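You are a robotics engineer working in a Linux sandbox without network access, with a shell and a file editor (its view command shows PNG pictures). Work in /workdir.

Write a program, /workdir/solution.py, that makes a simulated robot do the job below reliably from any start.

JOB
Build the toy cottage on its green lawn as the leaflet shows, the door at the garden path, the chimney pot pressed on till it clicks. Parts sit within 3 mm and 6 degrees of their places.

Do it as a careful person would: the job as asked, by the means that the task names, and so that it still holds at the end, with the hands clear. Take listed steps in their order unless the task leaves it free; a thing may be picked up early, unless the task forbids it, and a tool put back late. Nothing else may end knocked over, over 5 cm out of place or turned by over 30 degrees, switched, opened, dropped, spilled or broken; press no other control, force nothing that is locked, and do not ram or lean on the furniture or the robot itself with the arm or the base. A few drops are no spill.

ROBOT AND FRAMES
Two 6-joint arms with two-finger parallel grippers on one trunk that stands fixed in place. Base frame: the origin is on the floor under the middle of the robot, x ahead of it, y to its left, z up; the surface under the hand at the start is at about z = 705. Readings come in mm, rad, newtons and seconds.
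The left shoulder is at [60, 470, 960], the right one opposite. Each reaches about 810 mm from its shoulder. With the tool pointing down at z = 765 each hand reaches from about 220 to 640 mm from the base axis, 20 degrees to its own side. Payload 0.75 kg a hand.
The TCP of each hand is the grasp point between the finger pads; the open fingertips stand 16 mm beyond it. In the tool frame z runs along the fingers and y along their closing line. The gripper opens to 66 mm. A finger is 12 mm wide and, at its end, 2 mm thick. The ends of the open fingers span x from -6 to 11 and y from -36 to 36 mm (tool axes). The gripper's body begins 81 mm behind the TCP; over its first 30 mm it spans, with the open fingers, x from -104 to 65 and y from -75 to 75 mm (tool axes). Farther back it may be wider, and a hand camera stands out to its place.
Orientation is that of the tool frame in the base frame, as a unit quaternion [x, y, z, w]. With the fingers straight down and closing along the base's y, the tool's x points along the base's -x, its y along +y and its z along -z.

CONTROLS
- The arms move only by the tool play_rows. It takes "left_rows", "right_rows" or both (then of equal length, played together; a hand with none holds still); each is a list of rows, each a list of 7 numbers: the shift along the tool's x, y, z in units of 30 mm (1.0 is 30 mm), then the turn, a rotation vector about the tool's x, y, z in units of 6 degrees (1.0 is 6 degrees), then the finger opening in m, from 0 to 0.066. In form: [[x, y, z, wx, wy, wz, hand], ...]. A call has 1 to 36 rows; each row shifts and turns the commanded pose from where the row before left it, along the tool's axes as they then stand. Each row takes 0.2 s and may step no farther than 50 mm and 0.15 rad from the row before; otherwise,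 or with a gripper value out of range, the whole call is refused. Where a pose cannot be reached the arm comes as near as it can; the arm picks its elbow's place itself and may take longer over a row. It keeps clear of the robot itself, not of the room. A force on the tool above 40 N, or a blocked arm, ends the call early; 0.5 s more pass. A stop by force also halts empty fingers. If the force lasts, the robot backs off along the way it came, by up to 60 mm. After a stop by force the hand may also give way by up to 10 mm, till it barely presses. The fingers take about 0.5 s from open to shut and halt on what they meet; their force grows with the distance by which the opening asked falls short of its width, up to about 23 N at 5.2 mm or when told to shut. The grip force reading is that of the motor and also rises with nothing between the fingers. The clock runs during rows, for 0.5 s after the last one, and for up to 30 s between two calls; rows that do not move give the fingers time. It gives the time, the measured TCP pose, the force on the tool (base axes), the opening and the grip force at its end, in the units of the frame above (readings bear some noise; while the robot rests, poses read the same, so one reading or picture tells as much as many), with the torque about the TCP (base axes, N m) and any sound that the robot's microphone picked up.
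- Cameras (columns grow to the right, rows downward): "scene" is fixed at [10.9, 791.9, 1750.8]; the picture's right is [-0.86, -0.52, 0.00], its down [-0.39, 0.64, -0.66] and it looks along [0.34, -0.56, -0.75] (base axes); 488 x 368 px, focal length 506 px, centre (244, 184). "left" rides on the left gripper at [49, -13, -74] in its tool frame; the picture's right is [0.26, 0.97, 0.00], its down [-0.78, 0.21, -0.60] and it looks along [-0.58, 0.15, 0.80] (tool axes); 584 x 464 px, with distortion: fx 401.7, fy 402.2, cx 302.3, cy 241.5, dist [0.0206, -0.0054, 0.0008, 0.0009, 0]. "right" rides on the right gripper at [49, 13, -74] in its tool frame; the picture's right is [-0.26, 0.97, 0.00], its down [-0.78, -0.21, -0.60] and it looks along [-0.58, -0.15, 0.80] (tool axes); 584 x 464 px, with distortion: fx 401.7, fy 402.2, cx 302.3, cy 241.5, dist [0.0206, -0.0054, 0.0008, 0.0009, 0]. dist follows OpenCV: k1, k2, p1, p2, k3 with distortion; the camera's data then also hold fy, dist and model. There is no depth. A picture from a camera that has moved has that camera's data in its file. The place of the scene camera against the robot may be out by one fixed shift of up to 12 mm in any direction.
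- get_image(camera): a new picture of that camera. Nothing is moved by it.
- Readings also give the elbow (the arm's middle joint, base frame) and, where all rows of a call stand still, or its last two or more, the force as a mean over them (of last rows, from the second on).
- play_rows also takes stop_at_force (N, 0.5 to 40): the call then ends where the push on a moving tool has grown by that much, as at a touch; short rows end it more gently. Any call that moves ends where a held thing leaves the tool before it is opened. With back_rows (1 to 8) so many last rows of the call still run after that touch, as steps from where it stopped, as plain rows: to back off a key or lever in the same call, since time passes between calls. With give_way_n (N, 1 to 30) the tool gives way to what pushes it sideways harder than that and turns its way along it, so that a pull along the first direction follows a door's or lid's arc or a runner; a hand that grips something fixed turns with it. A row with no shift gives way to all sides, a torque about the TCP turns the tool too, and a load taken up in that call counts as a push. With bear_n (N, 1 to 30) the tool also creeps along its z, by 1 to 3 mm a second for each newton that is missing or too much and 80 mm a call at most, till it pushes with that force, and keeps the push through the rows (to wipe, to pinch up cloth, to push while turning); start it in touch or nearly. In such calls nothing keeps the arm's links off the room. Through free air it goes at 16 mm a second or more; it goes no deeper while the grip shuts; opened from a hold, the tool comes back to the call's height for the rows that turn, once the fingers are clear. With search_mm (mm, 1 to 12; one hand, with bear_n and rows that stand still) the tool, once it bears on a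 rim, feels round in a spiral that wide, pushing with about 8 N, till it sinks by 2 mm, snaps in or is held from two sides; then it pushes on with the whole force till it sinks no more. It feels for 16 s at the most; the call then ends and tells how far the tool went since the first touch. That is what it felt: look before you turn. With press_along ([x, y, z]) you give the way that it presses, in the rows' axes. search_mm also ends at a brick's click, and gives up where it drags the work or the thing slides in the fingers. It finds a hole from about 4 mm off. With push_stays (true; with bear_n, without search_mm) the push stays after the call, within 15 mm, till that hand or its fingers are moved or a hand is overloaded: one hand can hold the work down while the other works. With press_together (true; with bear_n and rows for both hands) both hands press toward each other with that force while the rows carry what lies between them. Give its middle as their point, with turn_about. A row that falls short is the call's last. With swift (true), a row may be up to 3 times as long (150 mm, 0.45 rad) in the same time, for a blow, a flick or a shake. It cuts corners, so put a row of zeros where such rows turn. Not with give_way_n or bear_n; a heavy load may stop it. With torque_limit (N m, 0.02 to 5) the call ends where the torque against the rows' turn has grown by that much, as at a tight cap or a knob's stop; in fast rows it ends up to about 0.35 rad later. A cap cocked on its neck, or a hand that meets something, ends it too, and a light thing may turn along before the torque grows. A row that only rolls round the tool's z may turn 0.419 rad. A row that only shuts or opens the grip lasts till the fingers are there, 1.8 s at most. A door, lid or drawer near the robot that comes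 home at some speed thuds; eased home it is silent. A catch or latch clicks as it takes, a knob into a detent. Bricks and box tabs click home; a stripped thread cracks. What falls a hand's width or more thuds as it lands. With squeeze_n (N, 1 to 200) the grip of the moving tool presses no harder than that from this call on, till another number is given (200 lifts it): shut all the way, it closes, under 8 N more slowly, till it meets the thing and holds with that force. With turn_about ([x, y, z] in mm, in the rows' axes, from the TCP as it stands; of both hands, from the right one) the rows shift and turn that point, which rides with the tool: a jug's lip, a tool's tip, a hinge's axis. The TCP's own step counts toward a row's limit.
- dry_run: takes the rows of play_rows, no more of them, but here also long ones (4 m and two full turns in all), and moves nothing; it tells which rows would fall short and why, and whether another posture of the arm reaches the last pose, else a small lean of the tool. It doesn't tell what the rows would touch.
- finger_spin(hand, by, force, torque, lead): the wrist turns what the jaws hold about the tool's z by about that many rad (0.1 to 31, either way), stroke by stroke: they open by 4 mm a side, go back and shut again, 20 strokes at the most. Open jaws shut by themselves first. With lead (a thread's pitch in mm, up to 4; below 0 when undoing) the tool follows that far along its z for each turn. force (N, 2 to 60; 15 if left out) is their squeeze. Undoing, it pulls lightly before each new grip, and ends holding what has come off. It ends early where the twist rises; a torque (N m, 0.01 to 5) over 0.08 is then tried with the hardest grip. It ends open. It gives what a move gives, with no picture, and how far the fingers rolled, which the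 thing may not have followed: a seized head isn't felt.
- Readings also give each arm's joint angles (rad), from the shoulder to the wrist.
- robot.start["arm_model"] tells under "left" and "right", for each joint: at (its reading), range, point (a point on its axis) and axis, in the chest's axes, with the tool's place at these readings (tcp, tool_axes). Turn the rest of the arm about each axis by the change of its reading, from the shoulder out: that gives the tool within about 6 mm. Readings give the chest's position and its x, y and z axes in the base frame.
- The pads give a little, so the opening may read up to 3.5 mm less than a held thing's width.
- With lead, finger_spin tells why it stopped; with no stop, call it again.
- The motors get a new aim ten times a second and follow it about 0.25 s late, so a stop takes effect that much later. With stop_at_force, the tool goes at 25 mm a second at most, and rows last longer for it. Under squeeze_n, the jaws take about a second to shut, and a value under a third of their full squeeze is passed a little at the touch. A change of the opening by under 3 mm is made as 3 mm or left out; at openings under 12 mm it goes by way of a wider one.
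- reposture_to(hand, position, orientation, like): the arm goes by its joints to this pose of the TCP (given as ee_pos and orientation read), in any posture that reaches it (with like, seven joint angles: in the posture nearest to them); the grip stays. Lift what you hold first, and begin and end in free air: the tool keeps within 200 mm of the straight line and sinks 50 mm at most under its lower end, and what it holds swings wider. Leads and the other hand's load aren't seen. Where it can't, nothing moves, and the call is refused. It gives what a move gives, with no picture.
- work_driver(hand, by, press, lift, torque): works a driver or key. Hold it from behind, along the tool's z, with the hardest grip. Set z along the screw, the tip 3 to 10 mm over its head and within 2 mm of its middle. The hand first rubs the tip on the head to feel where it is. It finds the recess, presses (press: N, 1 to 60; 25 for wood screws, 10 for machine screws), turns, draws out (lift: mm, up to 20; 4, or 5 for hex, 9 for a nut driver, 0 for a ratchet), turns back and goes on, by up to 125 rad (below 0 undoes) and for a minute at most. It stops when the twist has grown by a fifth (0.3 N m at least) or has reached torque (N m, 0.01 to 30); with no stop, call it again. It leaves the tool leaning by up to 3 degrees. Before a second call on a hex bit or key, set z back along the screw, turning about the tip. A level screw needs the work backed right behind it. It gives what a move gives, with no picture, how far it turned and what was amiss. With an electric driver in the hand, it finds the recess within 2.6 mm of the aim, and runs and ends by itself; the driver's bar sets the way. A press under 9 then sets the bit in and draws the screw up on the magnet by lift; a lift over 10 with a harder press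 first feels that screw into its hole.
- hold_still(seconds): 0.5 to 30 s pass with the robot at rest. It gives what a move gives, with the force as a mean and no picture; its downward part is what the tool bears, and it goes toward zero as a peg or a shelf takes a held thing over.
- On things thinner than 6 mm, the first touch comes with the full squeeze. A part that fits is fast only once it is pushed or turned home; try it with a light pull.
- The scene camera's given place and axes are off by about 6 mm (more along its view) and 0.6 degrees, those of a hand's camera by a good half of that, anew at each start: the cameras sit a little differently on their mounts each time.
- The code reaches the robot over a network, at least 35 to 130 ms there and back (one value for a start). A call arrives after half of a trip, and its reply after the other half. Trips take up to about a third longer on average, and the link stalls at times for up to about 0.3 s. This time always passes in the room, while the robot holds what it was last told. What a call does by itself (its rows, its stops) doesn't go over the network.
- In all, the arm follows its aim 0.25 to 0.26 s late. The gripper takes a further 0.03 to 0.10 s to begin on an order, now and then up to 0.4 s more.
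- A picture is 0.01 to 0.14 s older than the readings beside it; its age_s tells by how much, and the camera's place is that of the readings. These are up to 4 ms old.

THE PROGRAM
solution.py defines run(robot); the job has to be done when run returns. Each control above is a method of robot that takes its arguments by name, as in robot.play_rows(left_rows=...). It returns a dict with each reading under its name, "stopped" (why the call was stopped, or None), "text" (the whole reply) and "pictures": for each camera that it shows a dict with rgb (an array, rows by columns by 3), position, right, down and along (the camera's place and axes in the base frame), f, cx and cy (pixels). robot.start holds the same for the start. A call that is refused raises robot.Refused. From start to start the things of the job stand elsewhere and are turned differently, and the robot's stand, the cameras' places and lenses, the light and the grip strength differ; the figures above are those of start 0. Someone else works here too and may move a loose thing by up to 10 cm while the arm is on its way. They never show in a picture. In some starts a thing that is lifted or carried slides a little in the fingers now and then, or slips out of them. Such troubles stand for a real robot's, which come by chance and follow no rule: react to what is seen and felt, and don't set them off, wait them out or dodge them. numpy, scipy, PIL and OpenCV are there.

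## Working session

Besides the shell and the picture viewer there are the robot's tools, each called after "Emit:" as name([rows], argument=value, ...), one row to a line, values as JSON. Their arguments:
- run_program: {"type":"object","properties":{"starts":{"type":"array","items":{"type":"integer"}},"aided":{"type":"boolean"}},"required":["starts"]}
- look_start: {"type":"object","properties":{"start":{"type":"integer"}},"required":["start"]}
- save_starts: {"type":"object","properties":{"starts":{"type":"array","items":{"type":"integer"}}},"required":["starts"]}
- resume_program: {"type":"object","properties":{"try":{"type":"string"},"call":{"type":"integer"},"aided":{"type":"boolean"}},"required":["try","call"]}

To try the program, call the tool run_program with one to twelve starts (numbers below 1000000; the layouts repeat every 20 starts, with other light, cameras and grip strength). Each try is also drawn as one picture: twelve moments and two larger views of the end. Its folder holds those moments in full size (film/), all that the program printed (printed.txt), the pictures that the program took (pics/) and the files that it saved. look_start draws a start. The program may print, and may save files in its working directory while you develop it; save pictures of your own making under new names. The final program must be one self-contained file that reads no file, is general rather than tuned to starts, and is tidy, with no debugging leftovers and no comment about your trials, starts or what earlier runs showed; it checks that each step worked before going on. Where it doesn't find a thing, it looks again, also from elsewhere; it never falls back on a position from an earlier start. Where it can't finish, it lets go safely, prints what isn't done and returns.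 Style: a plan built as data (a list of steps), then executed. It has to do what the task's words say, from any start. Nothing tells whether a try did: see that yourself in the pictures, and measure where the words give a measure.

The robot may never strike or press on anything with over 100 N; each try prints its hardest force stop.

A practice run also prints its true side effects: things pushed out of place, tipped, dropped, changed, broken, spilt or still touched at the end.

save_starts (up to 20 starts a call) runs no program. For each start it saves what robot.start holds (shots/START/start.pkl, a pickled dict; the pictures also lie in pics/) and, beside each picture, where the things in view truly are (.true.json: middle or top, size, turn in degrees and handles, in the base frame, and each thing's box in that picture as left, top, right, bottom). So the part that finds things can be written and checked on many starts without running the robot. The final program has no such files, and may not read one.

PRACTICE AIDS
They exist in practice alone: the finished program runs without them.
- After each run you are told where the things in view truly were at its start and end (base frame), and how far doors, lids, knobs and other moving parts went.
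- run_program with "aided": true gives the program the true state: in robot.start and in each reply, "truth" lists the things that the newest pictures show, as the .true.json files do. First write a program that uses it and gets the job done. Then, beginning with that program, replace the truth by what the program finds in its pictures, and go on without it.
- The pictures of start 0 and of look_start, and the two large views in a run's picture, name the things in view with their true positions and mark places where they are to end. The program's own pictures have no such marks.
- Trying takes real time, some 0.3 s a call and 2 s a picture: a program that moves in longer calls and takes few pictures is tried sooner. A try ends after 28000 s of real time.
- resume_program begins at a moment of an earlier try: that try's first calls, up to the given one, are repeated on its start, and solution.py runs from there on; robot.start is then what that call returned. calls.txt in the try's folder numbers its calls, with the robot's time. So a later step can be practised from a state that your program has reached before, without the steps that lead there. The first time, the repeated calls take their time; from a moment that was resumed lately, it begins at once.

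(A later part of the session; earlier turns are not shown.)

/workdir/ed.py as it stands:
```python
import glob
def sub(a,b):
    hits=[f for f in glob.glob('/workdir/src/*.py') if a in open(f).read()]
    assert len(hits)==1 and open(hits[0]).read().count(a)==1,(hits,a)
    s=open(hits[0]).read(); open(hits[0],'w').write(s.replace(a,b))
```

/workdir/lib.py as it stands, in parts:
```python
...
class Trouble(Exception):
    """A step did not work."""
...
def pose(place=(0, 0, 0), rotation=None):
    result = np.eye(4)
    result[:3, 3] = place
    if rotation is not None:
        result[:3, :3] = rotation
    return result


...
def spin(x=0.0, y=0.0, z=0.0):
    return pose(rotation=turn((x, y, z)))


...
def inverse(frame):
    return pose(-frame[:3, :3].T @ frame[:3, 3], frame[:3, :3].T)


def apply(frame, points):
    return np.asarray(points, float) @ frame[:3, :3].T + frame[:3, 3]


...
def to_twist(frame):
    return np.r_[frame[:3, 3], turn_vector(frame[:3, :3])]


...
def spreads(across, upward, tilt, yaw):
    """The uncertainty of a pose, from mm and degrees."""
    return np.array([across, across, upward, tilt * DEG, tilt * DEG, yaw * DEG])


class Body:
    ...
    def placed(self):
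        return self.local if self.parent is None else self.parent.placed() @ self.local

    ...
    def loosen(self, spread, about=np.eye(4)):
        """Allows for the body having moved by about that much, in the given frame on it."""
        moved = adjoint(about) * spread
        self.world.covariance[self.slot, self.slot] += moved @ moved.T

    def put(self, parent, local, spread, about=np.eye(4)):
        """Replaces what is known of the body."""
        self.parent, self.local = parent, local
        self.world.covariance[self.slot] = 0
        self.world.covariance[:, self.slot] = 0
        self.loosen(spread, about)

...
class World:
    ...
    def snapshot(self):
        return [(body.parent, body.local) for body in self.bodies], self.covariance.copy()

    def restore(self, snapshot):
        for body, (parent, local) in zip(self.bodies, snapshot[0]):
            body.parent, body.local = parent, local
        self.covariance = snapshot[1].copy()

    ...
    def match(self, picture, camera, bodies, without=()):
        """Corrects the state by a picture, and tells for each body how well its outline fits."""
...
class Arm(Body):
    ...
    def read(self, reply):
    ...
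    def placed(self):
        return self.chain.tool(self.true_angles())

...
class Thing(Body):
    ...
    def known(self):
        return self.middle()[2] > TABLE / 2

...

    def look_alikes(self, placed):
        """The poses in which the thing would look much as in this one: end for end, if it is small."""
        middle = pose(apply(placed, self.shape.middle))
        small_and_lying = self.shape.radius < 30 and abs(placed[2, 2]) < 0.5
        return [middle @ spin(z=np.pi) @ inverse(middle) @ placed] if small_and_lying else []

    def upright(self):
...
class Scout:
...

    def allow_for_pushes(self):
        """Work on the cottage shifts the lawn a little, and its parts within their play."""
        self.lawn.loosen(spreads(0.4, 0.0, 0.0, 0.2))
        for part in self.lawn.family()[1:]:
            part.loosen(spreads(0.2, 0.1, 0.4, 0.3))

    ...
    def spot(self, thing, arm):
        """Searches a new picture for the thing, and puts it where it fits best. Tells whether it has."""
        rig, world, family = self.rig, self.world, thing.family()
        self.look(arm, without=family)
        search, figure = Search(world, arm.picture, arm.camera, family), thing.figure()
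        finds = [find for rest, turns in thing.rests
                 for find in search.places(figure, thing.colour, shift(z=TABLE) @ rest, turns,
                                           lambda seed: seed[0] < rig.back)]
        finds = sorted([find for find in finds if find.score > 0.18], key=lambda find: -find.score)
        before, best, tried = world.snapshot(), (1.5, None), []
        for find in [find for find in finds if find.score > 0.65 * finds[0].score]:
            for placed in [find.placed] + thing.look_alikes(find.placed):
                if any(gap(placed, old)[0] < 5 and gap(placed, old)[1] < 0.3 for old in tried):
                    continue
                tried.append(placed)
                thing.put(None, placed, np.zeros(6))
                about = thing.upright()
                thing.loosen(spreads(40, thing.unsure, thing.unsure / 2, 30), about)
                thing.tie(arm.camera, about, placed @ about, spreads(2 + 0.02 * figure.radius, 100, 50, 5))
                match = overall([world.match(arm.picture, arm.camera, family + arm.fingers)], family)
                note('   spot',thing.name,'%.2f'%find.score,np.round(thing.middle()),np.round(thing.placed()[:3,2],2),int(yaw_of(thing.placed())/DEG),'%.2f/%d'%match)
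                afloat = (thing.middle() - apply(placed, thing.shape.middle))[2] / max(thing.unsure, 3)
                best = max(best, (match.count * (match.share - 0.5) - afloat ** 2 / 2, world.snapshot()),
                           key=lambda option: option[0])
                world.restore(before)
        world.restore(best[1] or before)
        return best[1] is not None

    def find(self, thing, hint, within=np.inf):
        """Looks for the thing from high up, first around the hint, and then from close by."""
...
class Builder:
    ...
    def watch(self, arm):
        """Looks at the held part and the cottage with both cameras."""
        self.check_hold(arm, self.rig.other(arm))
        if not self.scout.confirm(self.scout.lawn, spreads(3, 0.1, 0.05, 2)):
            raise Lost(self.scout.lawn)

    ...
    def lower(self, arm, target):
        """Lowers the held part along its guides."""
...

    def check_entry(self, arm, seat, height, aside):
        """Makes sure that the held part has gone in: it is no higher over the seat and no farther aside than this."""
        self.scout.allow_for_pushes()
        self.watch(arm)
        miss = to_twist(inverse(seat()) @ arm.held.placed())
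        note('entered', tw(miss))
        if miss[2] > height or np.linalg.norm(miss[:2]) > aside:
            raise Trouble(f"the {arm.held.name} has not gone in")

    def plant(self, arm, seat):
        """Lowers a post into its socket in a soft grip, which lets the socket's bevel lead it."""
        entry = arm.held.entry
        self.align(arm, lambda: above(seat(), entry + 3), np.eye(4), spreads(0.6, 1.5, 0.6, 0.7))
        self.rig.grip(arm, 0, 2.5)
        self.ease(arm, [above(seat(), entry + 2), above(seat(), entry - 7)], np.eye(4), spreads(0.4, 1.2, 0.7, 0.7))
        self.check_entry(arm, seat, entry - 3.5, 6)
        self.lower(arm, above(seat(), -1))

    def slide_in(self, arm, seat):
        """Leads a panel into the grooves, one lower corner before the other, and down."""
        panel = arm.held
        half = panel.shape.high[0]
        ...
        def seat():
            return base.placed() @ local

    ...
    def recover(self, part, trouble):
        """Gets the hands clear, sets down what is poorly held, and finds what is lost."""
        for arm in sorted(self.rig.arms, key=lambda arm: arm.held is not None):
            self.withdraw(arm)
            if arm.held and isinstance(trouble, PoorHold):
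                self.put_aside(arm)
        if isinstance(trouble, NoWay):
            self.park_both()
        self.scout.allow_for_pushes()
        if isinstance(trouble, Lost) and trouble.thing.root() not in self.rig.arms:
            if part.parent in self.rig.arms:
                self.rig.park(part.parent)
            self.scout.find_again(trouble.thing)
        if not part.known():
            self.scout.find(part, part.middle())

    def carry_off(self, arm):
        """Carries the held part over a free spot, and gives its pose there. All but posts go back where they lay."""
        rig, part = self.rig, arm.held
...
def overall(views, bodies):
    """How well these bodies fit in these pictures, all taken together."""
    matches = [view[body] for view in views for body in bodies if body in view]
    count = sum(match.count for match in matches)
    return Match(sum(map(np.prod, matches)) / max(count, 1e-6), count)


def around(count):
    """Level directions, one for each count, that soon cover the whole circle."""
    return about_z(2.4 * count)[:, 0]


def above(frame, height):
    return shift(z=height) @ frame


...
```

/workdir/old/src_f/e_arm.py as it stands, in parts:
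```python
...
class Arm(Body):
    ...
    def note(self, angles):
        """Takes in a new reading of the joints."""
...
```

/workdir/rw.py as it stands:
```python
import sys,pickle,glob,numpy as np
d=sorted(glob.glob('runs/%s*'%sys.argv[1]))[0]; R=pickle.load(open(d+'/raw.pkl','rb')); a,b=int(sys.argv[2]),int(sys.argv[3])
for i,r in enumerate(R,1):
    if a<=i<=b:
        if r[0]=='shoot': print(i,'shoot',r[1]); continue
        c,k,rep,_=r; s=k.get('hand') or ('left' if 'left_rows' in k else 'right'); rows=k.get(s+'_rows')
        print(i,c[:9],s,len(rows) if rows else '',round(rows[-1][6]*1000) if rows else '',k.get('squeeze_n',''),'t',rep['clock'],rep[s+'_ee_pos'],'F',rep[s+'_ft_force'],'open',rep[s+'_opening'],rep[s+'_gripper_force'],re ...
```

```bash
cd /workdir && sed -n '/stand post 1/,$p' runs/045_start404/trace.txt | cut -c1-170 | head -70; python3 rw.py 045_start404 14 50 | cut -c1-150
```

```text
===== stand post 1 in a socket
pickup left 0.6 [ -0.    -1.83  93.85 118.71 118.71 -16.68]
  match d017 call 15 left lawn 0.56/2 post 0.92/47 finger 0.17/80 finger 0.72/80
  match d018 call 15 left lawn 0.56/2 post 0.92/47 finger 0.72/80
  match d019 call 17 left post 0.96/71 finger 0.22/80 finger 0.81/80
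  match d020 call 17 left post 0.96/71 finger 0.81/80
gripped 19.2 [ 0.02  0.58  0.44 -0.22  0.21  0.2 ]
  match d021 call 22 left lawn 0.66/2 post 0.88/114 finger 0.23/60 finger 0.61/68
  match d022 call 22 left lawn 0.66/2 post 0.88/114 finger 0.60/69
put left 0.5 [  -2.05    0.08   92.13 -177.87   -0.54   23.27]
vantage [-0.32  0.52  2.28 -1.37  1.14  1.12]
  match d023 call 28 left lawn 0.96/28 post 0.82/112 roof 0.90/51 finger 1.00/59 finger 0.92/60
  match d024 call 29 right lawn 0.97/170 post 1.00/8 post 1.00/13 post 0.89/8 post 0.94/17 white panel 0.62/9 roof 1.00/15 finger 0.86/70 finger 1.00/73
  match d025 call 31 left lawn 0.98/63 post 0.78/112 roof 0.95/76 finger 1.00/59 finger 0.93/68
  match d026 call 32 right lawn 0.97/138 post 0.99/66 post 0.92/12 post 0.77/12 white panel 0.62/9 roof 1.00/16 finger 0.77/51 finger 1.00/73
align 0 [1.13 2.08 4.62 0.8  0.   0.17]
  match d027 call 38 left lawn 0.98/64 post 0.78/108 roof 0.93/75 finger 1.00/59 finger 0.89/69
  match d028 call 39 right lawn 0.98/136 post 0.99/72 post 0.91/10 post 0.75/7 white panel 0.52/7 roof 1.00/16 finger 0.82/44 finger 1.00/73
align 1 [0.32 1.05 2.36 0.16 0.09 0.13]
ease [-0.37 -3.39  2.86 -0.63  0.12 -0.05] [-5.5 10.3  4.9]
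  match d029 call 47 left lawn 0.98/65 post 0.71/99 roof 0.94/77 finger 0.95/62 finger 0.90/77
  match d030 call 48 right lawn 0.98/136 post 0.90/61 post 0.90/9 post 0.75/3 white panel 0.52/7 roof 1.00/15 finger 0.81/41 finger 1.00/73
entered [-0.57  3.06 10.25  3.85  0.29  0.08]
lower [-0.69 -4.83  6.23 -0.91  0.25 -0.15] [ 10.8 -20.2  -1.5]
lower [-0.74  0.08  1.63 -0.17  0.08 -0.15] [ 1.6 -2.1  6.5]
  match d031 call 53 right lawn 0.98/136 post 0.03/58 post 0.73/10 post 1.00/12 post 1.00/17 white panel 0.39/7 white panel 1.00/3 roof 1.00/16 finger 0.80/59 finger 1.00
  match d032 call 53 right lawn 0.97/136 post 0.82/10 post 1.00/15 post 1.00/18 white panel 0.39/7 white panel 0.60/4 roof 1.00/16 finger 0.78/59 finger 1.00/73
  match d033 call 54 left lawn 0.98/50 post 0.09/63 roof 0.97/92 finger 1.00/82 finger 0.94/80
  match d034 call 54 left lawn 0.98/51 roof 0.97/92 finger 1.00/82 finger 0.93/80
  match d035 call 54 right post 0.06/62
  match d036 call 54 left post 0.13/78
  match d037 call 54 left post 0.11/80
  match d038 call 54 right post 0.02/60
SEATED post False [ 0.  0. -0.  0. -0. -0.] [0.63 0.63 2.   0.81 0.81 1.24]
  match d039 call 58 right lawn 0.98/132 post 0.00/55 roof 0.93/13 finger 1.00/70 finger 0.96/73
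  match d040 call 58 right lawn 0.98/132 roof 0.93/13 finger 1.00/70 finger 0.96/73
  match d041 call 58 right post 0.00/54
SEATED post False [ 0.  0. -0.  0. -0. -0.] [1.18 1.18 2.83 1.7  1.7  1.94]
TROUBLE the post is not where it was
  match d042 call 60 right post 0.89/18 post 0.68/21 roof 1.00/28 finger 0.97/70 finger 0.99/73
  match d043 call 60 right lawn 0.99/175 post 0.00/22 finger 0.97/70 finger 0.99/73
   spot lawn 0.61 [344. -15. 716.] [-0.  0.  1.] 109 0.88/198
  match d044 call 62 right roof 0.85/19 finger 0.97/70 finger 1.00/73
  match d045 call 62 right lawn 0.99/222 post 0.00/35 finger 0.97/70 finger 1.00/73
   spot lawn 0.56 [345. -16. 716.] [ 0. -0.  1.] 109 0.86/258
  match d046 call 63 right lawn 1.00/224 post 0.00/35 roof 0.95/20 finger 0.96/70 finger 1.00/73
  match d047 call 63 right lawn 1.00/224 roof 0.95/20 finger 0.96/70 finger 1.00/73
  match d048 call 63 right post 0.00/35
  match d049 call 65 right lawn 0.99/139 roof 0.98/75 finger 0.94/70 finger 1.00/73
  match d050 call 65 right post 0.80/49 finger 0.94/70 finger 1.00/73
   spot post 0.42 [ 360. -188.  719.] [ 1.   -0.05  0.  ] -69 0.80/49
  match d051 call 65 right post 0.79/48 finger 0.94/70 finger 1.00/73
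   spot post 0.42 [ 360. -188.  719.] [-1.    0.05 -0.  ] -70 0.79/48
  match d052 call 65 right post 0.21/29 finger 0.94/70 finger 1.00/73
   spot post 0.41 [ 351. -179.  757.] [-0.03  0.    1.  ] 53 0.21/29
  match d053 call 65 right post 0.33/31 finger 0.94/70 finger 1.00/73
   spot post 0.39 [ 350. -177.  757.] [0.01 0.01 1.  ] -10 0.33/31
  match d054 call 65 right post 0.26/31 finger 0.94/70 finger 1.00/73
   spot post 0.34 [ 391. -178.  758.] [0.   0.01 1.  ] 53 0.26/31
  match d055 call 65 right post 0.48/39 finger 0.94/70 finger 1.00/73
   spot post 0.31 [ 402. -193.  719.] [-0.99  0.14  0.  ] -112 0.48/39
  match d056 call 65 right post 0.49/42 finger 0.94/70 finger 1.00/73
   spot post 0.30 [ 403. -191.  718.] [ 1.   -0.07 -0.  ] 116 0.49/42
  match d057 call 65 right post 0.35/32 finger 0.94/70 finger 1.00/73
   spot post 0.29 [ 401. -195.  718.] [ 0.98  0.22 -0.  ] -89 0.35/32
  match d058 call 67 right lawn 0.98/33 roof 0.99/90 finger 1.00/70 finger 1.00/73
  match d059 call 67 right post 0.88/98 finger 1.00/70 finger 1.00/73
   spot post 0.37 [ 360. -188.  720.] [ 1.   -0.05  0.  ] -9 0.88/98
  match d060 call 67 right post 0.88/98 finger 1.00/70 finger 1.00/73
   spot post 0.37 [ 360. -188.  720.] [-1.    0.05 -0.  ] -10 0.88/98
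14 reposture left    t 18.0 [292.8, 197.7, 857.8] F [2.2, -1.0, 6.0] open 32.0 0.2  
15 shoot left
16 play_rows left 5 32  t 19.7 [293.8, 198.3, 832.0] F [-0.2, -0.5, 5.5] open 32.0 0.1  
17 shoot left
18 play_rows left 5 32  t 21.4 [295.0, 199.3, 807.5] F [0.2, -0.9, 4.9] open 32.0 0.0  
19 play_rows left 2 32  t 22.4 [294.6, 198.9, 805.7] F [2.9, -1.1, 4.1] open 32.0 0.2  
20 play_rows left 3 0 200 t 23.7 [294.2, 198.6, 805.6] F [-3.3, 3.2, 5.1] open 19.2 31.0  
21 play_rows left 9 0  t 26.1 [294.4, 198.5, 854.1] F [4.1, -4.3, -6.0] open 19.2 31.3  
22 shoot left
23 reposture right    t 28.2 [342.8, -400.8, 1009.4] F [13.1, 4.2, 1.3] open 66.0 0.0  
24 reposture left    t 29.3 [282.2, 210.8, 947.4] F [0.0, -0.6, -9.0] open 19.2 30.6  
25 reposture left    t 31.8 [323.8, -85.4, 913.0] F [-12.2, 24.8, -3.9] open 19.2 31.0  
26 reposture right    t 35.1 [282.5, -208.9, 816.7] F [5.1, -0.3, 4.6] open 66.0 0.0  
27 play_rows right 3 66 200 t 36.3 [282.3, -208.8, 816.5] F [4.4, -0.1, 5.4] open 66.0 0.1  
28 shoot left
29 shoot right
30 play_rows left 12 0  t 39.5 [325.5, -83.1, 832.1] F [1.1, -3.9, 4.9] open 19.2 30.8  
31 shoot left
32 shoot right
33 play_rows left 3 0  t 41.0 [325.5, -82.0, 826.6] F [10.1, -21.1, -4.1] open 19.2 31.1  
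34 play_rows left 3 0  t 42.1 [325.7, -82.0, 826.4] F [-7.4, 12.9, 2.6] open 19.2 30.5  
35 play_rows left 2 0  t 43.1 [326.3, -82.5, 825.1] F [-10.2, 20.1, 1.2] open 19.2 31.2  
36 play_rows left 3 0  t 44.2 [327.9, -84.4, 829.9] F [7.1, -10.9, -3.5] open 19.2 30.9  
37 play_rows left 3 0  t 45.4 [327.7, -83.9, 825.1] F [-0.6, 0.4, 4.2] open 19.2 31.0  
38 shoot left
39 shoot right
40 play_rows left 3 0  t 46.9 [327.9, -83.7, 825.9] F [8.2, -16.2, -6.8] open 19.2 30.7  
41 play_rows left 2 0  t 47.8 [327.6, -83.1, 826.8] F [13.1, -23.9, -4.7] open 19.2 31.0  
42 play_rows left 3 0 2.5 t 49.0 [326.7, -82.1, 826.8] F [0.0, 0.5, -7.3] open 19.9 3.5  
43 play_rows left 3 0  t 50.1 [326.3, -82.3, 823.9] F [-1.2, 2.0, 4.6] open 19.9 3.4  
44 play_rows left 2 0  t 51.1 [326.5, -83.1, 823.8] F [-0.5, 0.8, 6.4] open 19.9 3.3  
45 play_rows left 2 0  t 52.0 [327.2, -84.6, 822.3] F [-9.9, 17.0, 5.3] open 19.9 3.7  
46 play_rows left 2 0  t 53.0 [327.8, -85.4, 820.1] F [-5.5, 10.3, 4.9] open 20.0 3.8  
47 shoot left
48 shoot right
49 play_rows left 4 0  t 54.6 [328.4, -84.5, 815.0] F [10.8, -20.2, -1.5] open 20.0 3.2  
50 play_rows left 4 0  t 56.0 [326.8, -81.3, 810.2] F [1.6, -2.1, 6.5] open 20.0 3.4  
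```

View /workdir/runs/045_start404/film.png

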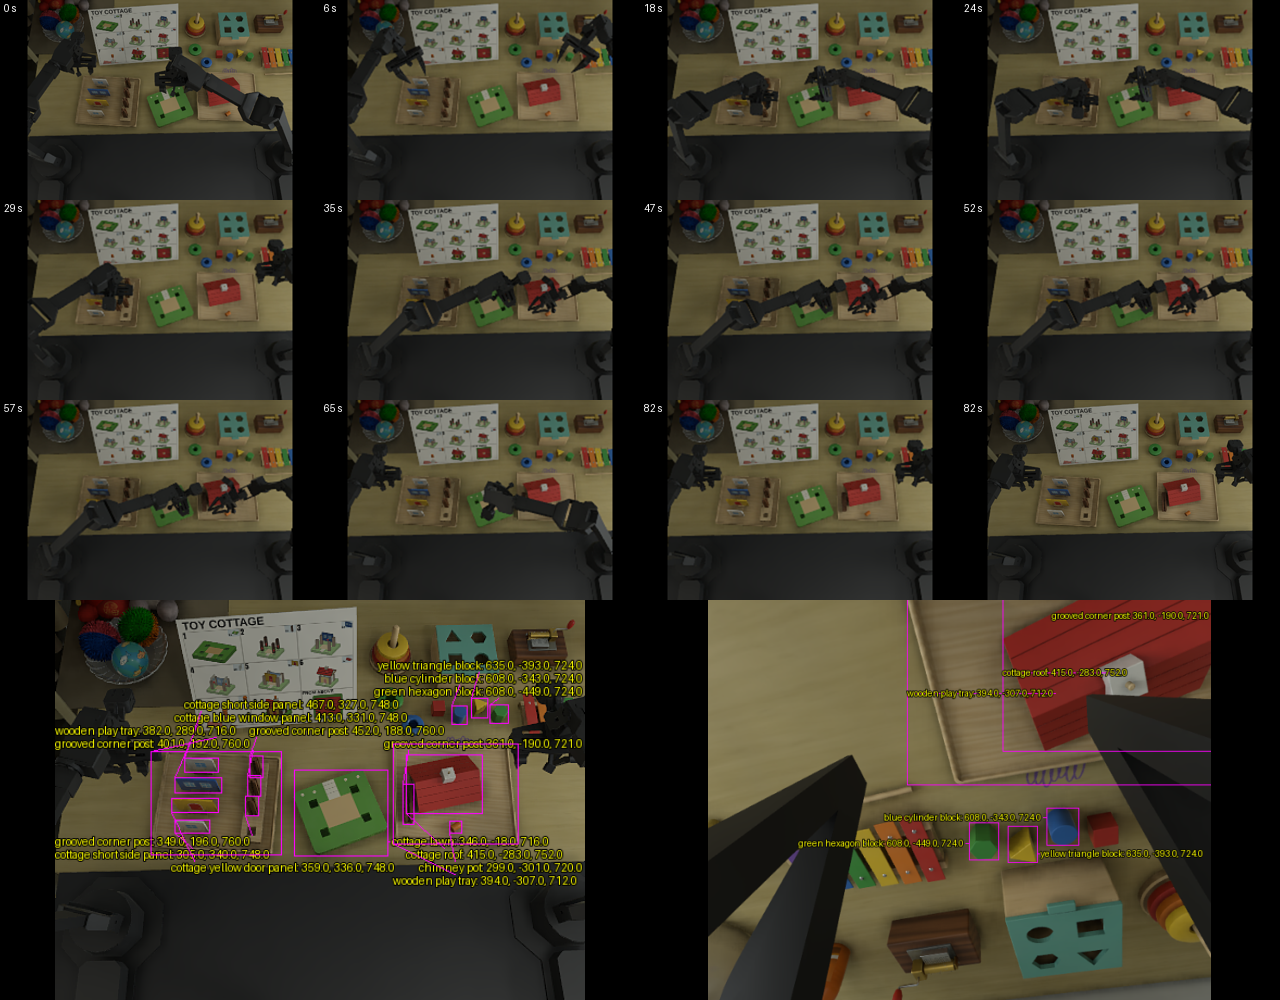

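```bash
cd /workdir && python3 - <<'E'
import cv2,numpy as np
d='runs/045_start404/'
ims=[cv2.imread(d+n) for n in ('d028.jpg','d030.jpg','d029.jpg','pics/039_right.png','pics/048_right.png','pics/053_right.png')]
print([None if i is None else i.shape for i in ims])
ims=[cv2.resize(i,(584,464)) for i in ims]
ims=[np.clip(i*1.5,0,255).astype(np.uint8) for i in ims]
cv2.imwrite('v/m1.png',np.vstack([np.hstack(ims[:3]),np.hstack(ims[3:])]))
E
```

```text
[(464, 584, 3), (464, 584, 3), (464, 584, 3), None, None, None][ WARN:0@0.012] global loadsave.cpp:275 findDecoder imread_('runs/045_start404/pics/039_right.png'): can't open/read file: check file path/integrity
[ WARN:0@0.012] global loadsave.cpp:275 findDecoder imread_('runs/045_start404/pics/048_right.png'): can't open/read file: check file path/integrity
[ WARN:0@0.012] global loadsave.cpp:275 findDecoder imread_('runs/045_start404/pics/053_right.png'): can't open/read file: check file path/integrity
Traceback (most recent call last):
  File "<stdin>", line 5, in <module>
cv2.error: OpenCV(4.12.0) /io/opencv/modules/imgproc/src/resize.cpp:4208: error: (-215:Assertion failed) !ssize.empty() in function 'resize'
```

View /workdir/v/m1.png

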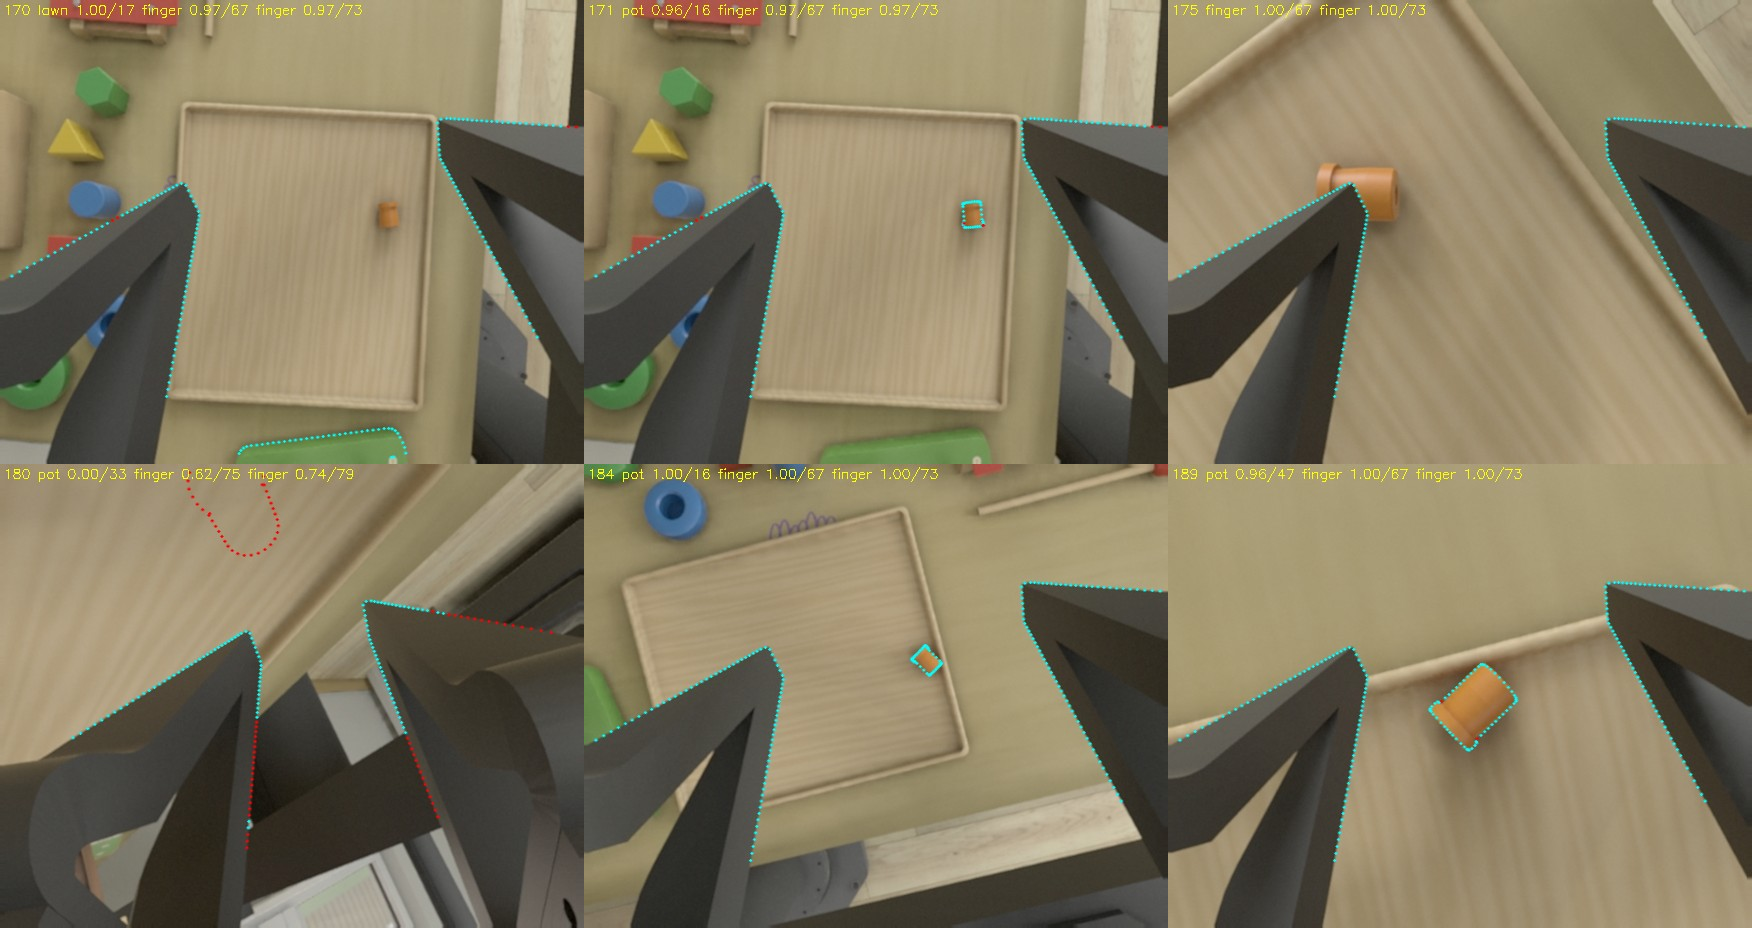

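```bash
cd /workdir && python3 - <<'E'
import cv2,numpy as np
d='runs/045_start404/'
ims=[cv2.imread(d+n) for n in ('d028.jpg','d030.jpg','d029.jpg','d031.jpg')]
ims=[np.clip(i*1.5,0,255).astype(np.uint8) for i in ims]
cv2.imwrite('v/m1.png',np.vstack([np.hstack(ims[:2]),np.hstack(ims[2:])]))
E
```

```text
(no output)
```

View /workdir/v/m1.png

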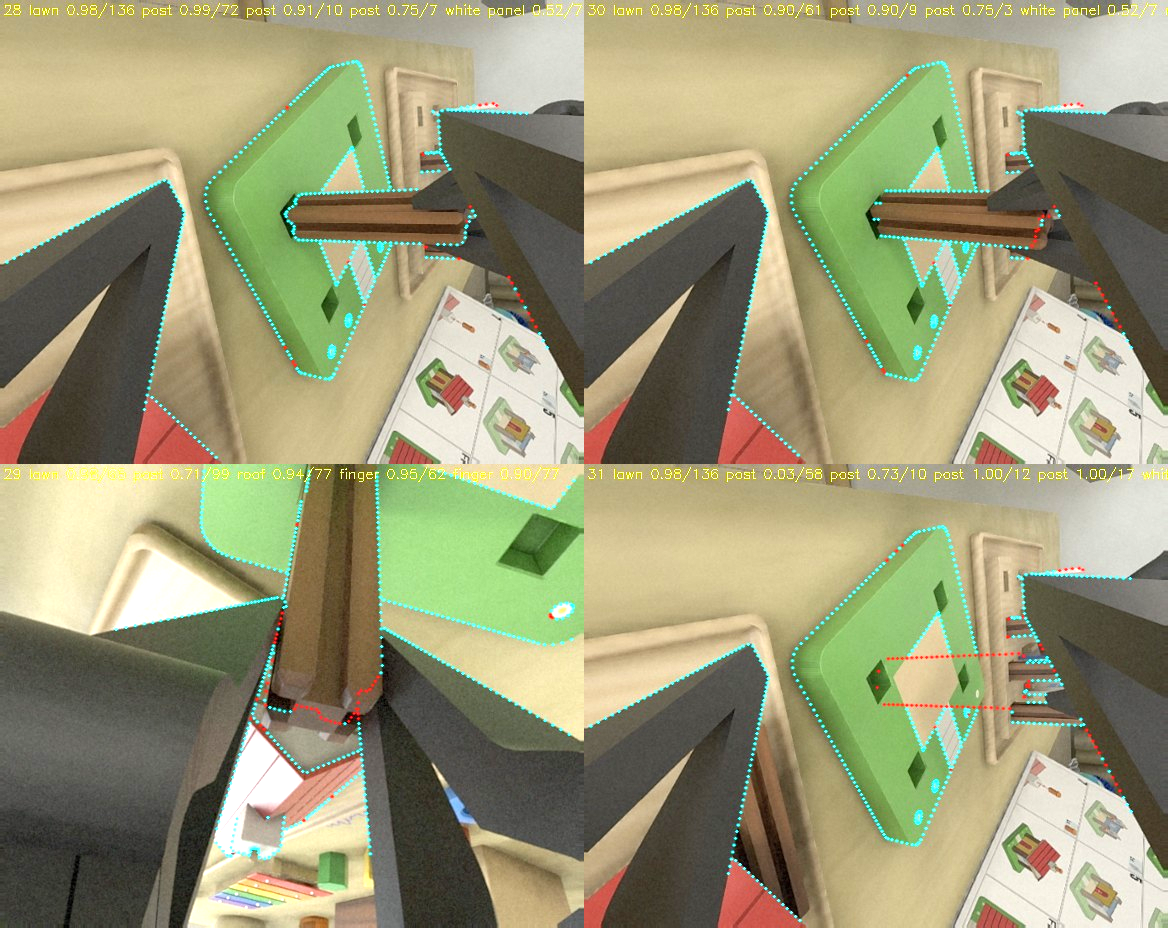

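```bash
cd /workdir && python3 - <<'E'
import glob,re,numpy as np
rows=[]
for f in sorted(glob.glob('runs/03[0-9]_start*/trace.txt')+glob.glob('runs/04*_start*/trace.txt')):
    L=open(f).read().split('\n'); step=''
    for i,l in enumerate(L):
        if l.startswith('====='): step=l
        if l.startswith('entered') and 'stand post' in step:
            v=np.array(re.findall(r'-?\d+\.?\d*',l),float); nxt=[x for x in L[i+1:i+22] if x.startswith(('SEATED','TROUBLE'))][:1]
            rows.append((f[5:-10],v,nxt[0][:46] if nxt else '',L[i-3][:44] if L[i-3].startswith(('ease','feel')) else ''))
V=np.array([r[1] for r in rows]); a=np.hypot(V[:,0],V[:,1]); t=np.hypot(V[:,3],V[:,4])
print(len(V)); 
for n,x in (('aside',a),('h',V[:,2]),('tilt',t)): print(n,np.percentile(x,[5,50,90,97,99,100]).round(2))
for r,x,y in zip(rows,a,t):
    if x>2.2 or r[1][2]>11.5 or y>2.6 or 'True' not in r[2]: print(r[0],r[1],'|',r[2],'|',r[3])
E
```

```text
211
aside [0.15 0.55 1.51 2.51 4.03 4.66]
h [ 6.48  8.66 10.15 10.9  11.4  15.07]
tilt [0.09 0.44 1.25 2.06 2.47 3.86]
030_start100 [ 1.6   3.74 15.07  2.09 -0.4  -0.36] | TROUBLE the post has not gone in | ease [ 1.38  1.66  2.18  0.05 -0.29 -0.34] [
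030_start100 [ 1.52 -1.67  9.77 -2.22 -0.08  0.04] | SEATED post True [ 0.01  0.01  0.47 -0.22 -0.0 | ease [ 1.67  1.49  0.79  0.03 -0.16  0.04] [
031_start31 [ 1.71 -1.91 10.38 -0.17  0.06 -0.04] | SEATED post True [-0.39  0.02 -0.62  0.07  0.0 | 
034_start116 [-0.95 -2.44  8.06 -2.5   0.04  0.04] | SEATED post True [ 0.11 -0.06  0.28 -0.07 -0.0 | ease [-0.58  1.57 -1.27  0.38  0.13  0.01] [
036_start117 [-4.47  1.32  8.99 -0.07  3.27 -0.09] | SEATED post True [-0.34 -0.44  0.11  0.02  0.0 | ease [ 1.01  0.29 -0.52  0.02 -0.23 -0.05] [
036_start117 [ 4.09 -0.68  8.56  0.12 -2.17  0.17] | SEATED post True [-0.03  0.37  0.18 -0.07 -0.0 | 
037_start100 [ 0.83 -2.23  9.39 -0.86 -0.25  0.22] | SEATED post True [ 0.23  0.16 -0.27 -0.22 -0.1 | ease [ 0.32 -1.18 -1.22 -0.33 -0.04  0.24] [
039_start215 [-0.02  3.68  8.17  1.25  0.09  0.1 ] | SEATED post True [-0.   -0.26 -0.52 -0.07  0.1 | ease [-0.5   1.88 -1.49  0.37  0.13  0.07] [
044_start417 [ 2.34  0.    7.89  0.05 -1.58 -0.14] | SEATED post True [-0.1   0.23  0.01 -0.01 -0.1 | 
044_start5214 [-0.54  2.16  6.63  0.15  0.09 -0.04] | SEATED post True [ 0.05 -0.09  0.67  0.12  0.0 | ease [-1.2   1.93 -2.45  0.44  0.29 -0.04] [
045_start307 [ 0.04 -0.34 12.31  0.19  0.13  0.26] | SEATED post True [0.01 0.05 0.17 0.08 0.12 0.1 | 
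045_start404 [-0.57  3.06 10.25  3.85  0.29  0.08] | SEATED post False [ 0.  0. -0.  0. -0. -0.] [0 | ease [-0.37 -3.39  2.86 -0.63  0.12 -0.05] [
```

```bash
cd /workdir && python3 - <<'E'
from ed import sub
sub('''        self.check_entry(arm, seat, entry - 3.5, 6)
        self.lower(arm, above(seat(), -1))
''','''        self.check_entry(arm, seat, entry - 3.5, 6)
        self.lower(arm, above(seat(), -1))
        self.watch(arm)
        if self.scout.prefer(arm.held, above(arm.held.placed(), entry - self.miss(arm, seat)[2]), 1.5 * self.SLIDE):
            raise Trouble("the post stands beside its socket, and has slid up in the fingers")
''')
sub('''        miss = to_twist(inverse(seat()) @ arm.held.placed())
        note('entered', tw(miss))
''','''        miss = self.miss(arm, seat)
        note('entered', tw(miss))
''')
sub('''    def check_entry(self, arm, seat, height, aside):
''','''    def miss(self, arm, seat):
        return to_twist(inverse(seat()) @ arm.held.placed())

    def check_entry(self, arm, seat, height, aside):
''')
sub('''    def allow_for_pushes(self):
''','''    def prefer(self, part, placed, play):
        """Whether the last look suits a held part better at about this other pose. If so, it is put there."""
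        before, here = self.world.snapshot(), overall(self.views.values(), [part])
        part.local = inverse(part.parent.placed()) @ placed
        part.loosen(play, inverse(part.local))
        there = overall([self.world.match(arm.picture, arm.camera, [part]) for arm in self.views], [part])
        note('PREFER', '%.2f/%d' % here, '%.2f/%d' % there, '%.1f' % (surplus(there) - surplus(here)))
        if surplus(there) <= surplus(here):
            self.world.restore(before)
        return surplus(there) > surplus(here)

    def allow_for_pushes(self):
''')
sub('''def around(count):''','''def surplus(match):
    """By how many the points of an outline that fit exceed half of them."""
    return match.count * (match.share - 0.5)


def around(count):''')
sub('''                best = max(best, (match.count * (match.share - 0.5) - afloat ** 2 / 2, world.snapshot()),
                           key=lambda option: option[0])
''','''                best = max(best, (surplus(match) - afloat ** 2 / 2, world.snapshot()), key=lambda option: option[0])
''')
sub('''        if not part.known():
            self.scout.find(part, part.middle())
''','''        if not part.known():
            self.scout.find(part, part.middle())
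        elif part in self.scout.posts and part.parent is None and part.lying():
            part.put(None, part.end_for_end(part.placed()), spreads(1.5, 1.5, 2, 2))
''')
sub('''    def look_alikes(self, placed):
        """The poses in which the thing would look much as in this one: end for end, if it is small."""
        middle = pose(apply(placed, self.shape.middle))
        small_and_lying = self.shape.radius < 30 and abs(placed[2, 2]) < 0.5
        return [middle @ spin(z=np.pi) @ inverse(middle) @ placed] if small_and_lying else []
''','''    def reversed(self, placed):
        """The other way round that the thing could be, if it lies on its side in this pose. Else None."""
        middle = pose(apply(placed, self.shape.middle))
        return middle @ spin(z=np.pi) @ inverse(middle) @ placed if abs(placed[2, 2]) < 0.5 else None
''')
E
grep -n "look_alikes\|surplus\|reversed\|lying()" src/*.py
```

```text
src/e_arm.py:198:        forward, back = surplus = np.clip(self.aim - self.angles - self.lags(self.angles), -0.01, 0.01)
src/e_arm.py:201:        surplus = surplus * (went_forward, went_back)
src/e_arm.py:202:        self.learnt += 0.1 * surplus
src/e_arm.py:203:        self.drift += 0.35 * surplus.sum(0)
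src/g_parts.py:42:    def reversed(self, placed):
src/h_job.py:73:        note('PREFER', '%.2f/%d' % here, '%.2f/%d' % there, '%.1f' % (surplus(there) - surplus(here)))
src/h_job.py:74:        if surplus(there) <= surplus(here):
src/h_job.py:76:        return surplus(there) > surplus(here)
src/h_job.py:117:            for placed in [find.placed] + thing.look_alikes(find.placed):
src/h_job.py:128:                best = max(best, (surplus(match) - afloat ** 2 / 2, world.snapshot()), key=lambda option: option[0])
src/h_job.py:545:        elif part in self.scout.posts and part.parent is None and part.lying():
src/h_job.py:601:def surplus(match):
```

```bash
cd /workdir && ls && ls src && wc -l src/* && cat build.sh && cat src/g_parts.py
```

```text
__pycache__
aid.py
build.sh
camtrue.pkl
col_028.npy
dev.py
dm.py
ed.py
ex1.py
ex10.py
ex11.py
ex12.py
ex13.py
ex14.py
ex15.py
ex16.py
ex17.py
ex18.py
ex19.py
ex2.py
ex3.py
ex4.py
ex5.py
ex6.py
ex7.py
ex8.py
ex9.py
fake.py
fit.py
kin.py
layouts.pkl
lib.py
lib0.py
mont.py
old
pics
plot.py
replay.py
runs
rw.py
shapes0.py
shots
solution.py
src
start0
t1.py
t10.py
t11.py
t12.py
t13.py
t14.py
t15.py
t16.py
t17.py
t18.py
t19.py
t2.py
t20.py
t21.py
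t22.py
t22a.txt
t22b.txt
t23.py
t24.py
t25.py
t26.py
t27.py
t3.py
t30.py
t31.py
t32.py
t33.py
t34.py
t35.py
t36.py
t37.py
t38.py
t39.py
t4.py
t40.py
t41.py
t42.py
t5.py
t50.py
t51.py
t52.py
t53.py
t53a.txt
t53b.txt
t54.py
t6.py
t60.py
t61.py
t62.py
t7.py
t70.py
t71.py
t8.py
t80.py
t81.py
t82.py
t83.py
t84.py
t85.py
t9.py
tr.sh
tracing.py
v
a_geometry.py
b_colour.py
c_world.py
c_z_search.py
d_shapes.py
e_arm.py
f_rig.py
g_parts.py
g_z_planner.py
h_job.py
i_plan.py
   201 src/a_geometry.py
   114 src/b_colour.py
   212 src/c_world.py
    83 src/c_z_search.py
    74 src/d_shapes.py
   215 src/e_arm.py
   285 src/f_rig.py
    92 src/g_parts.py
   114 src/g_z_planner.py
   616 src/h_job.py
    49 src/i_plan.py
  2055 total
#!/bin/bash
# usage: build.sh [experiment.py]  -> solution.py
cd /workdir; cat src/*.py > lib.py
if [ -n "$1" ]; then cat lib.py dev.py tracing.py aid.py $1 | grep -v '^from plot' > solution.py
else grep -v '^ *note(\|self\.debug' lib.py > solution.py; fi


# ---------------------------------------------------------------- the things of the job

Grasp = namedtuple("Grasp", "tool cost")
NOWHERE = shift(z=-1000)


def grasp(point, way, tilt, depth, cost=0.0, edge=0):
    """The tool on a part: turned and leaning by these degrees, the fingertips that far beyond the point.

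    With an edge, -1 or 1, that edge of the fingertips is aimed at the point, rather than their middle.
    """
    tool = shift(*point) @ spin(z=way * DEG) @ DOWNWARD @ spin(y=tilt * DEG) @ shift(4.7 * edge - 4.2, 0, depth - 16)
    return Grasp(tool, cost + (tilt / 40) ** 2 * (1.0 if tilt > 0 else 1.3))


class Thing(Body):
    """Something to be found: by its colour, in one of the ways that it can rest on the table or a tray."""

    def __init__(self, world, name, shape, colour, rests, unsure=3.0):
        """A rest is a pose over the table and how often it repeats in a turn; its height is unsure by so much."""
        super().__init__(world, name, None, NOWHERE, np.zeros(6), shape)
        self.colour, self.rests, self.unsure = colour, rests, unsure

    def middle(self):
        return apply(self.placed(), self.shape.middle)

    def known(self):
        return self.middle()[2] > TABLE / 2

    def family(self):
        """The thing and all that rides on it."""
        return [self] + [member for body in self.world.bodies if body.parent is self for member in body.family()]

    def figure(self):
        """The shape that the thing shows, with all that rides on it."""
        back = inverse(self.placed())
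        return Shape([Solid(apply(back @ member.placed(), solid.points), solid.colour)
                      for member in self.family() for solid in member.shape.solids if solid.weight])

    def reversed(self, placed):
        """The other way round that the thing could be, if it lies on its side in this pose. Else None."""
        middle = pose(apply(placed, self.shape.middle))
        return middle @ spin(z=np.pi) @ inverse(middle) @ placed if abs(placed[2, 2]) < 0.5 else None

    def upright(self):
        """A frame on the thing, at its middle, with the axes of the base."""
        return inverse(self.placed()) @ pose(self.middle())


class Part(Thing):
    """A piece of the cottage, with the ways to hold it and the turns that leave it the same."""

    def __init__(self, world, name, shape, colour, rests, width, grasps, handover, turns, entry, hover):
        """The fingers span the width; to hand the part over costs so much. It is carried to the hover height
        over its seat; lowered from there, it first meets something at the entry height."""
        super().__init__(world, name, shape, colour, [(shift(z=TRAY_FLOOR / 2) @ rest, n) for rest, n in rests])
        self.width, self.grasps, self.handover, self.entry, self.hover = width, grasps, handover, entry, hover
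        self.twins = [spin(z=2 * np.pi * k / turns) for k in range(turns)]
        self.origin = None

    def fills(self, opening):
        """Whether fingers that have shut to this opening hold the part by its width."""
        return -3.5 < opening - self.width < 2.5


def make_post(world):
    grasps = [grasp((0, 0, height), 0, tilt, 8, cost) for height, cost in ((85, 0.0), (90, 0.4), (55, 0.5), (42, 0.8))
              for tilt in range(-56, 81, 8)]
    rests = [(np.eye(4), 4), (shift(z=10) @ spin(y=90 * DEG), 2)]
    return Part(world, "post", post_shape(), "brown", rests, 20.0, grasps, 1.2, 4, SOCKET_DEPTH, POST_HEIGHT + 12)


def make_panel(world, length, colour):
    grasps = [grasp((along, 0, 67), 0, tilt, 7, abs(along) / 40) for tilt in range(-56, 65, 8)
              for along in (-24, -16, -8, 0, 8, 16, 24)]
    rests = [(np.eye(4), 2), (shift(z=2.5) @ spin(x=90 * DEG), 1)]
    return Part(world, f"{colour} panel", panel_shape(length, colour), colour, rests, 5.0, grasps, 0.8, 2,
                POST_HEIGHT - SOCKET_DEPTH, POST_HEIGHT + 9)


def make_roof(world):
    grasps = [grasp((0, 0, height), way, tilt, 6, cost) for way, height, cost in ((0, 62, 0.0), (90, 66, 0.4))
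              for tilt in range(-56, 57, 8)]
    return Part(world, "roof", roof_shape(), "red", [(np.eye(4), 2)], 27.7, grasps, 4.0, 2, 8.0, 35.0)


def make_pot(world):
    grasps = [Grasp(grasp((0, 0, 12), 0, tilt, 5).tool, 0.3 * (tilt < 0)) for tilt in range(-90, 91, 10)]
    rests = [(np.eye(4), 24), (shift(z=8.9) @ spin(y=87 * DEG), 1), (shift(z=24) @ spin(y=np.pi), 24)]
    return Part(world, "pot", pot_shape(), "orange", rests, 17.8, grasps, 4.0, 24, 8.7, 35.0)
```

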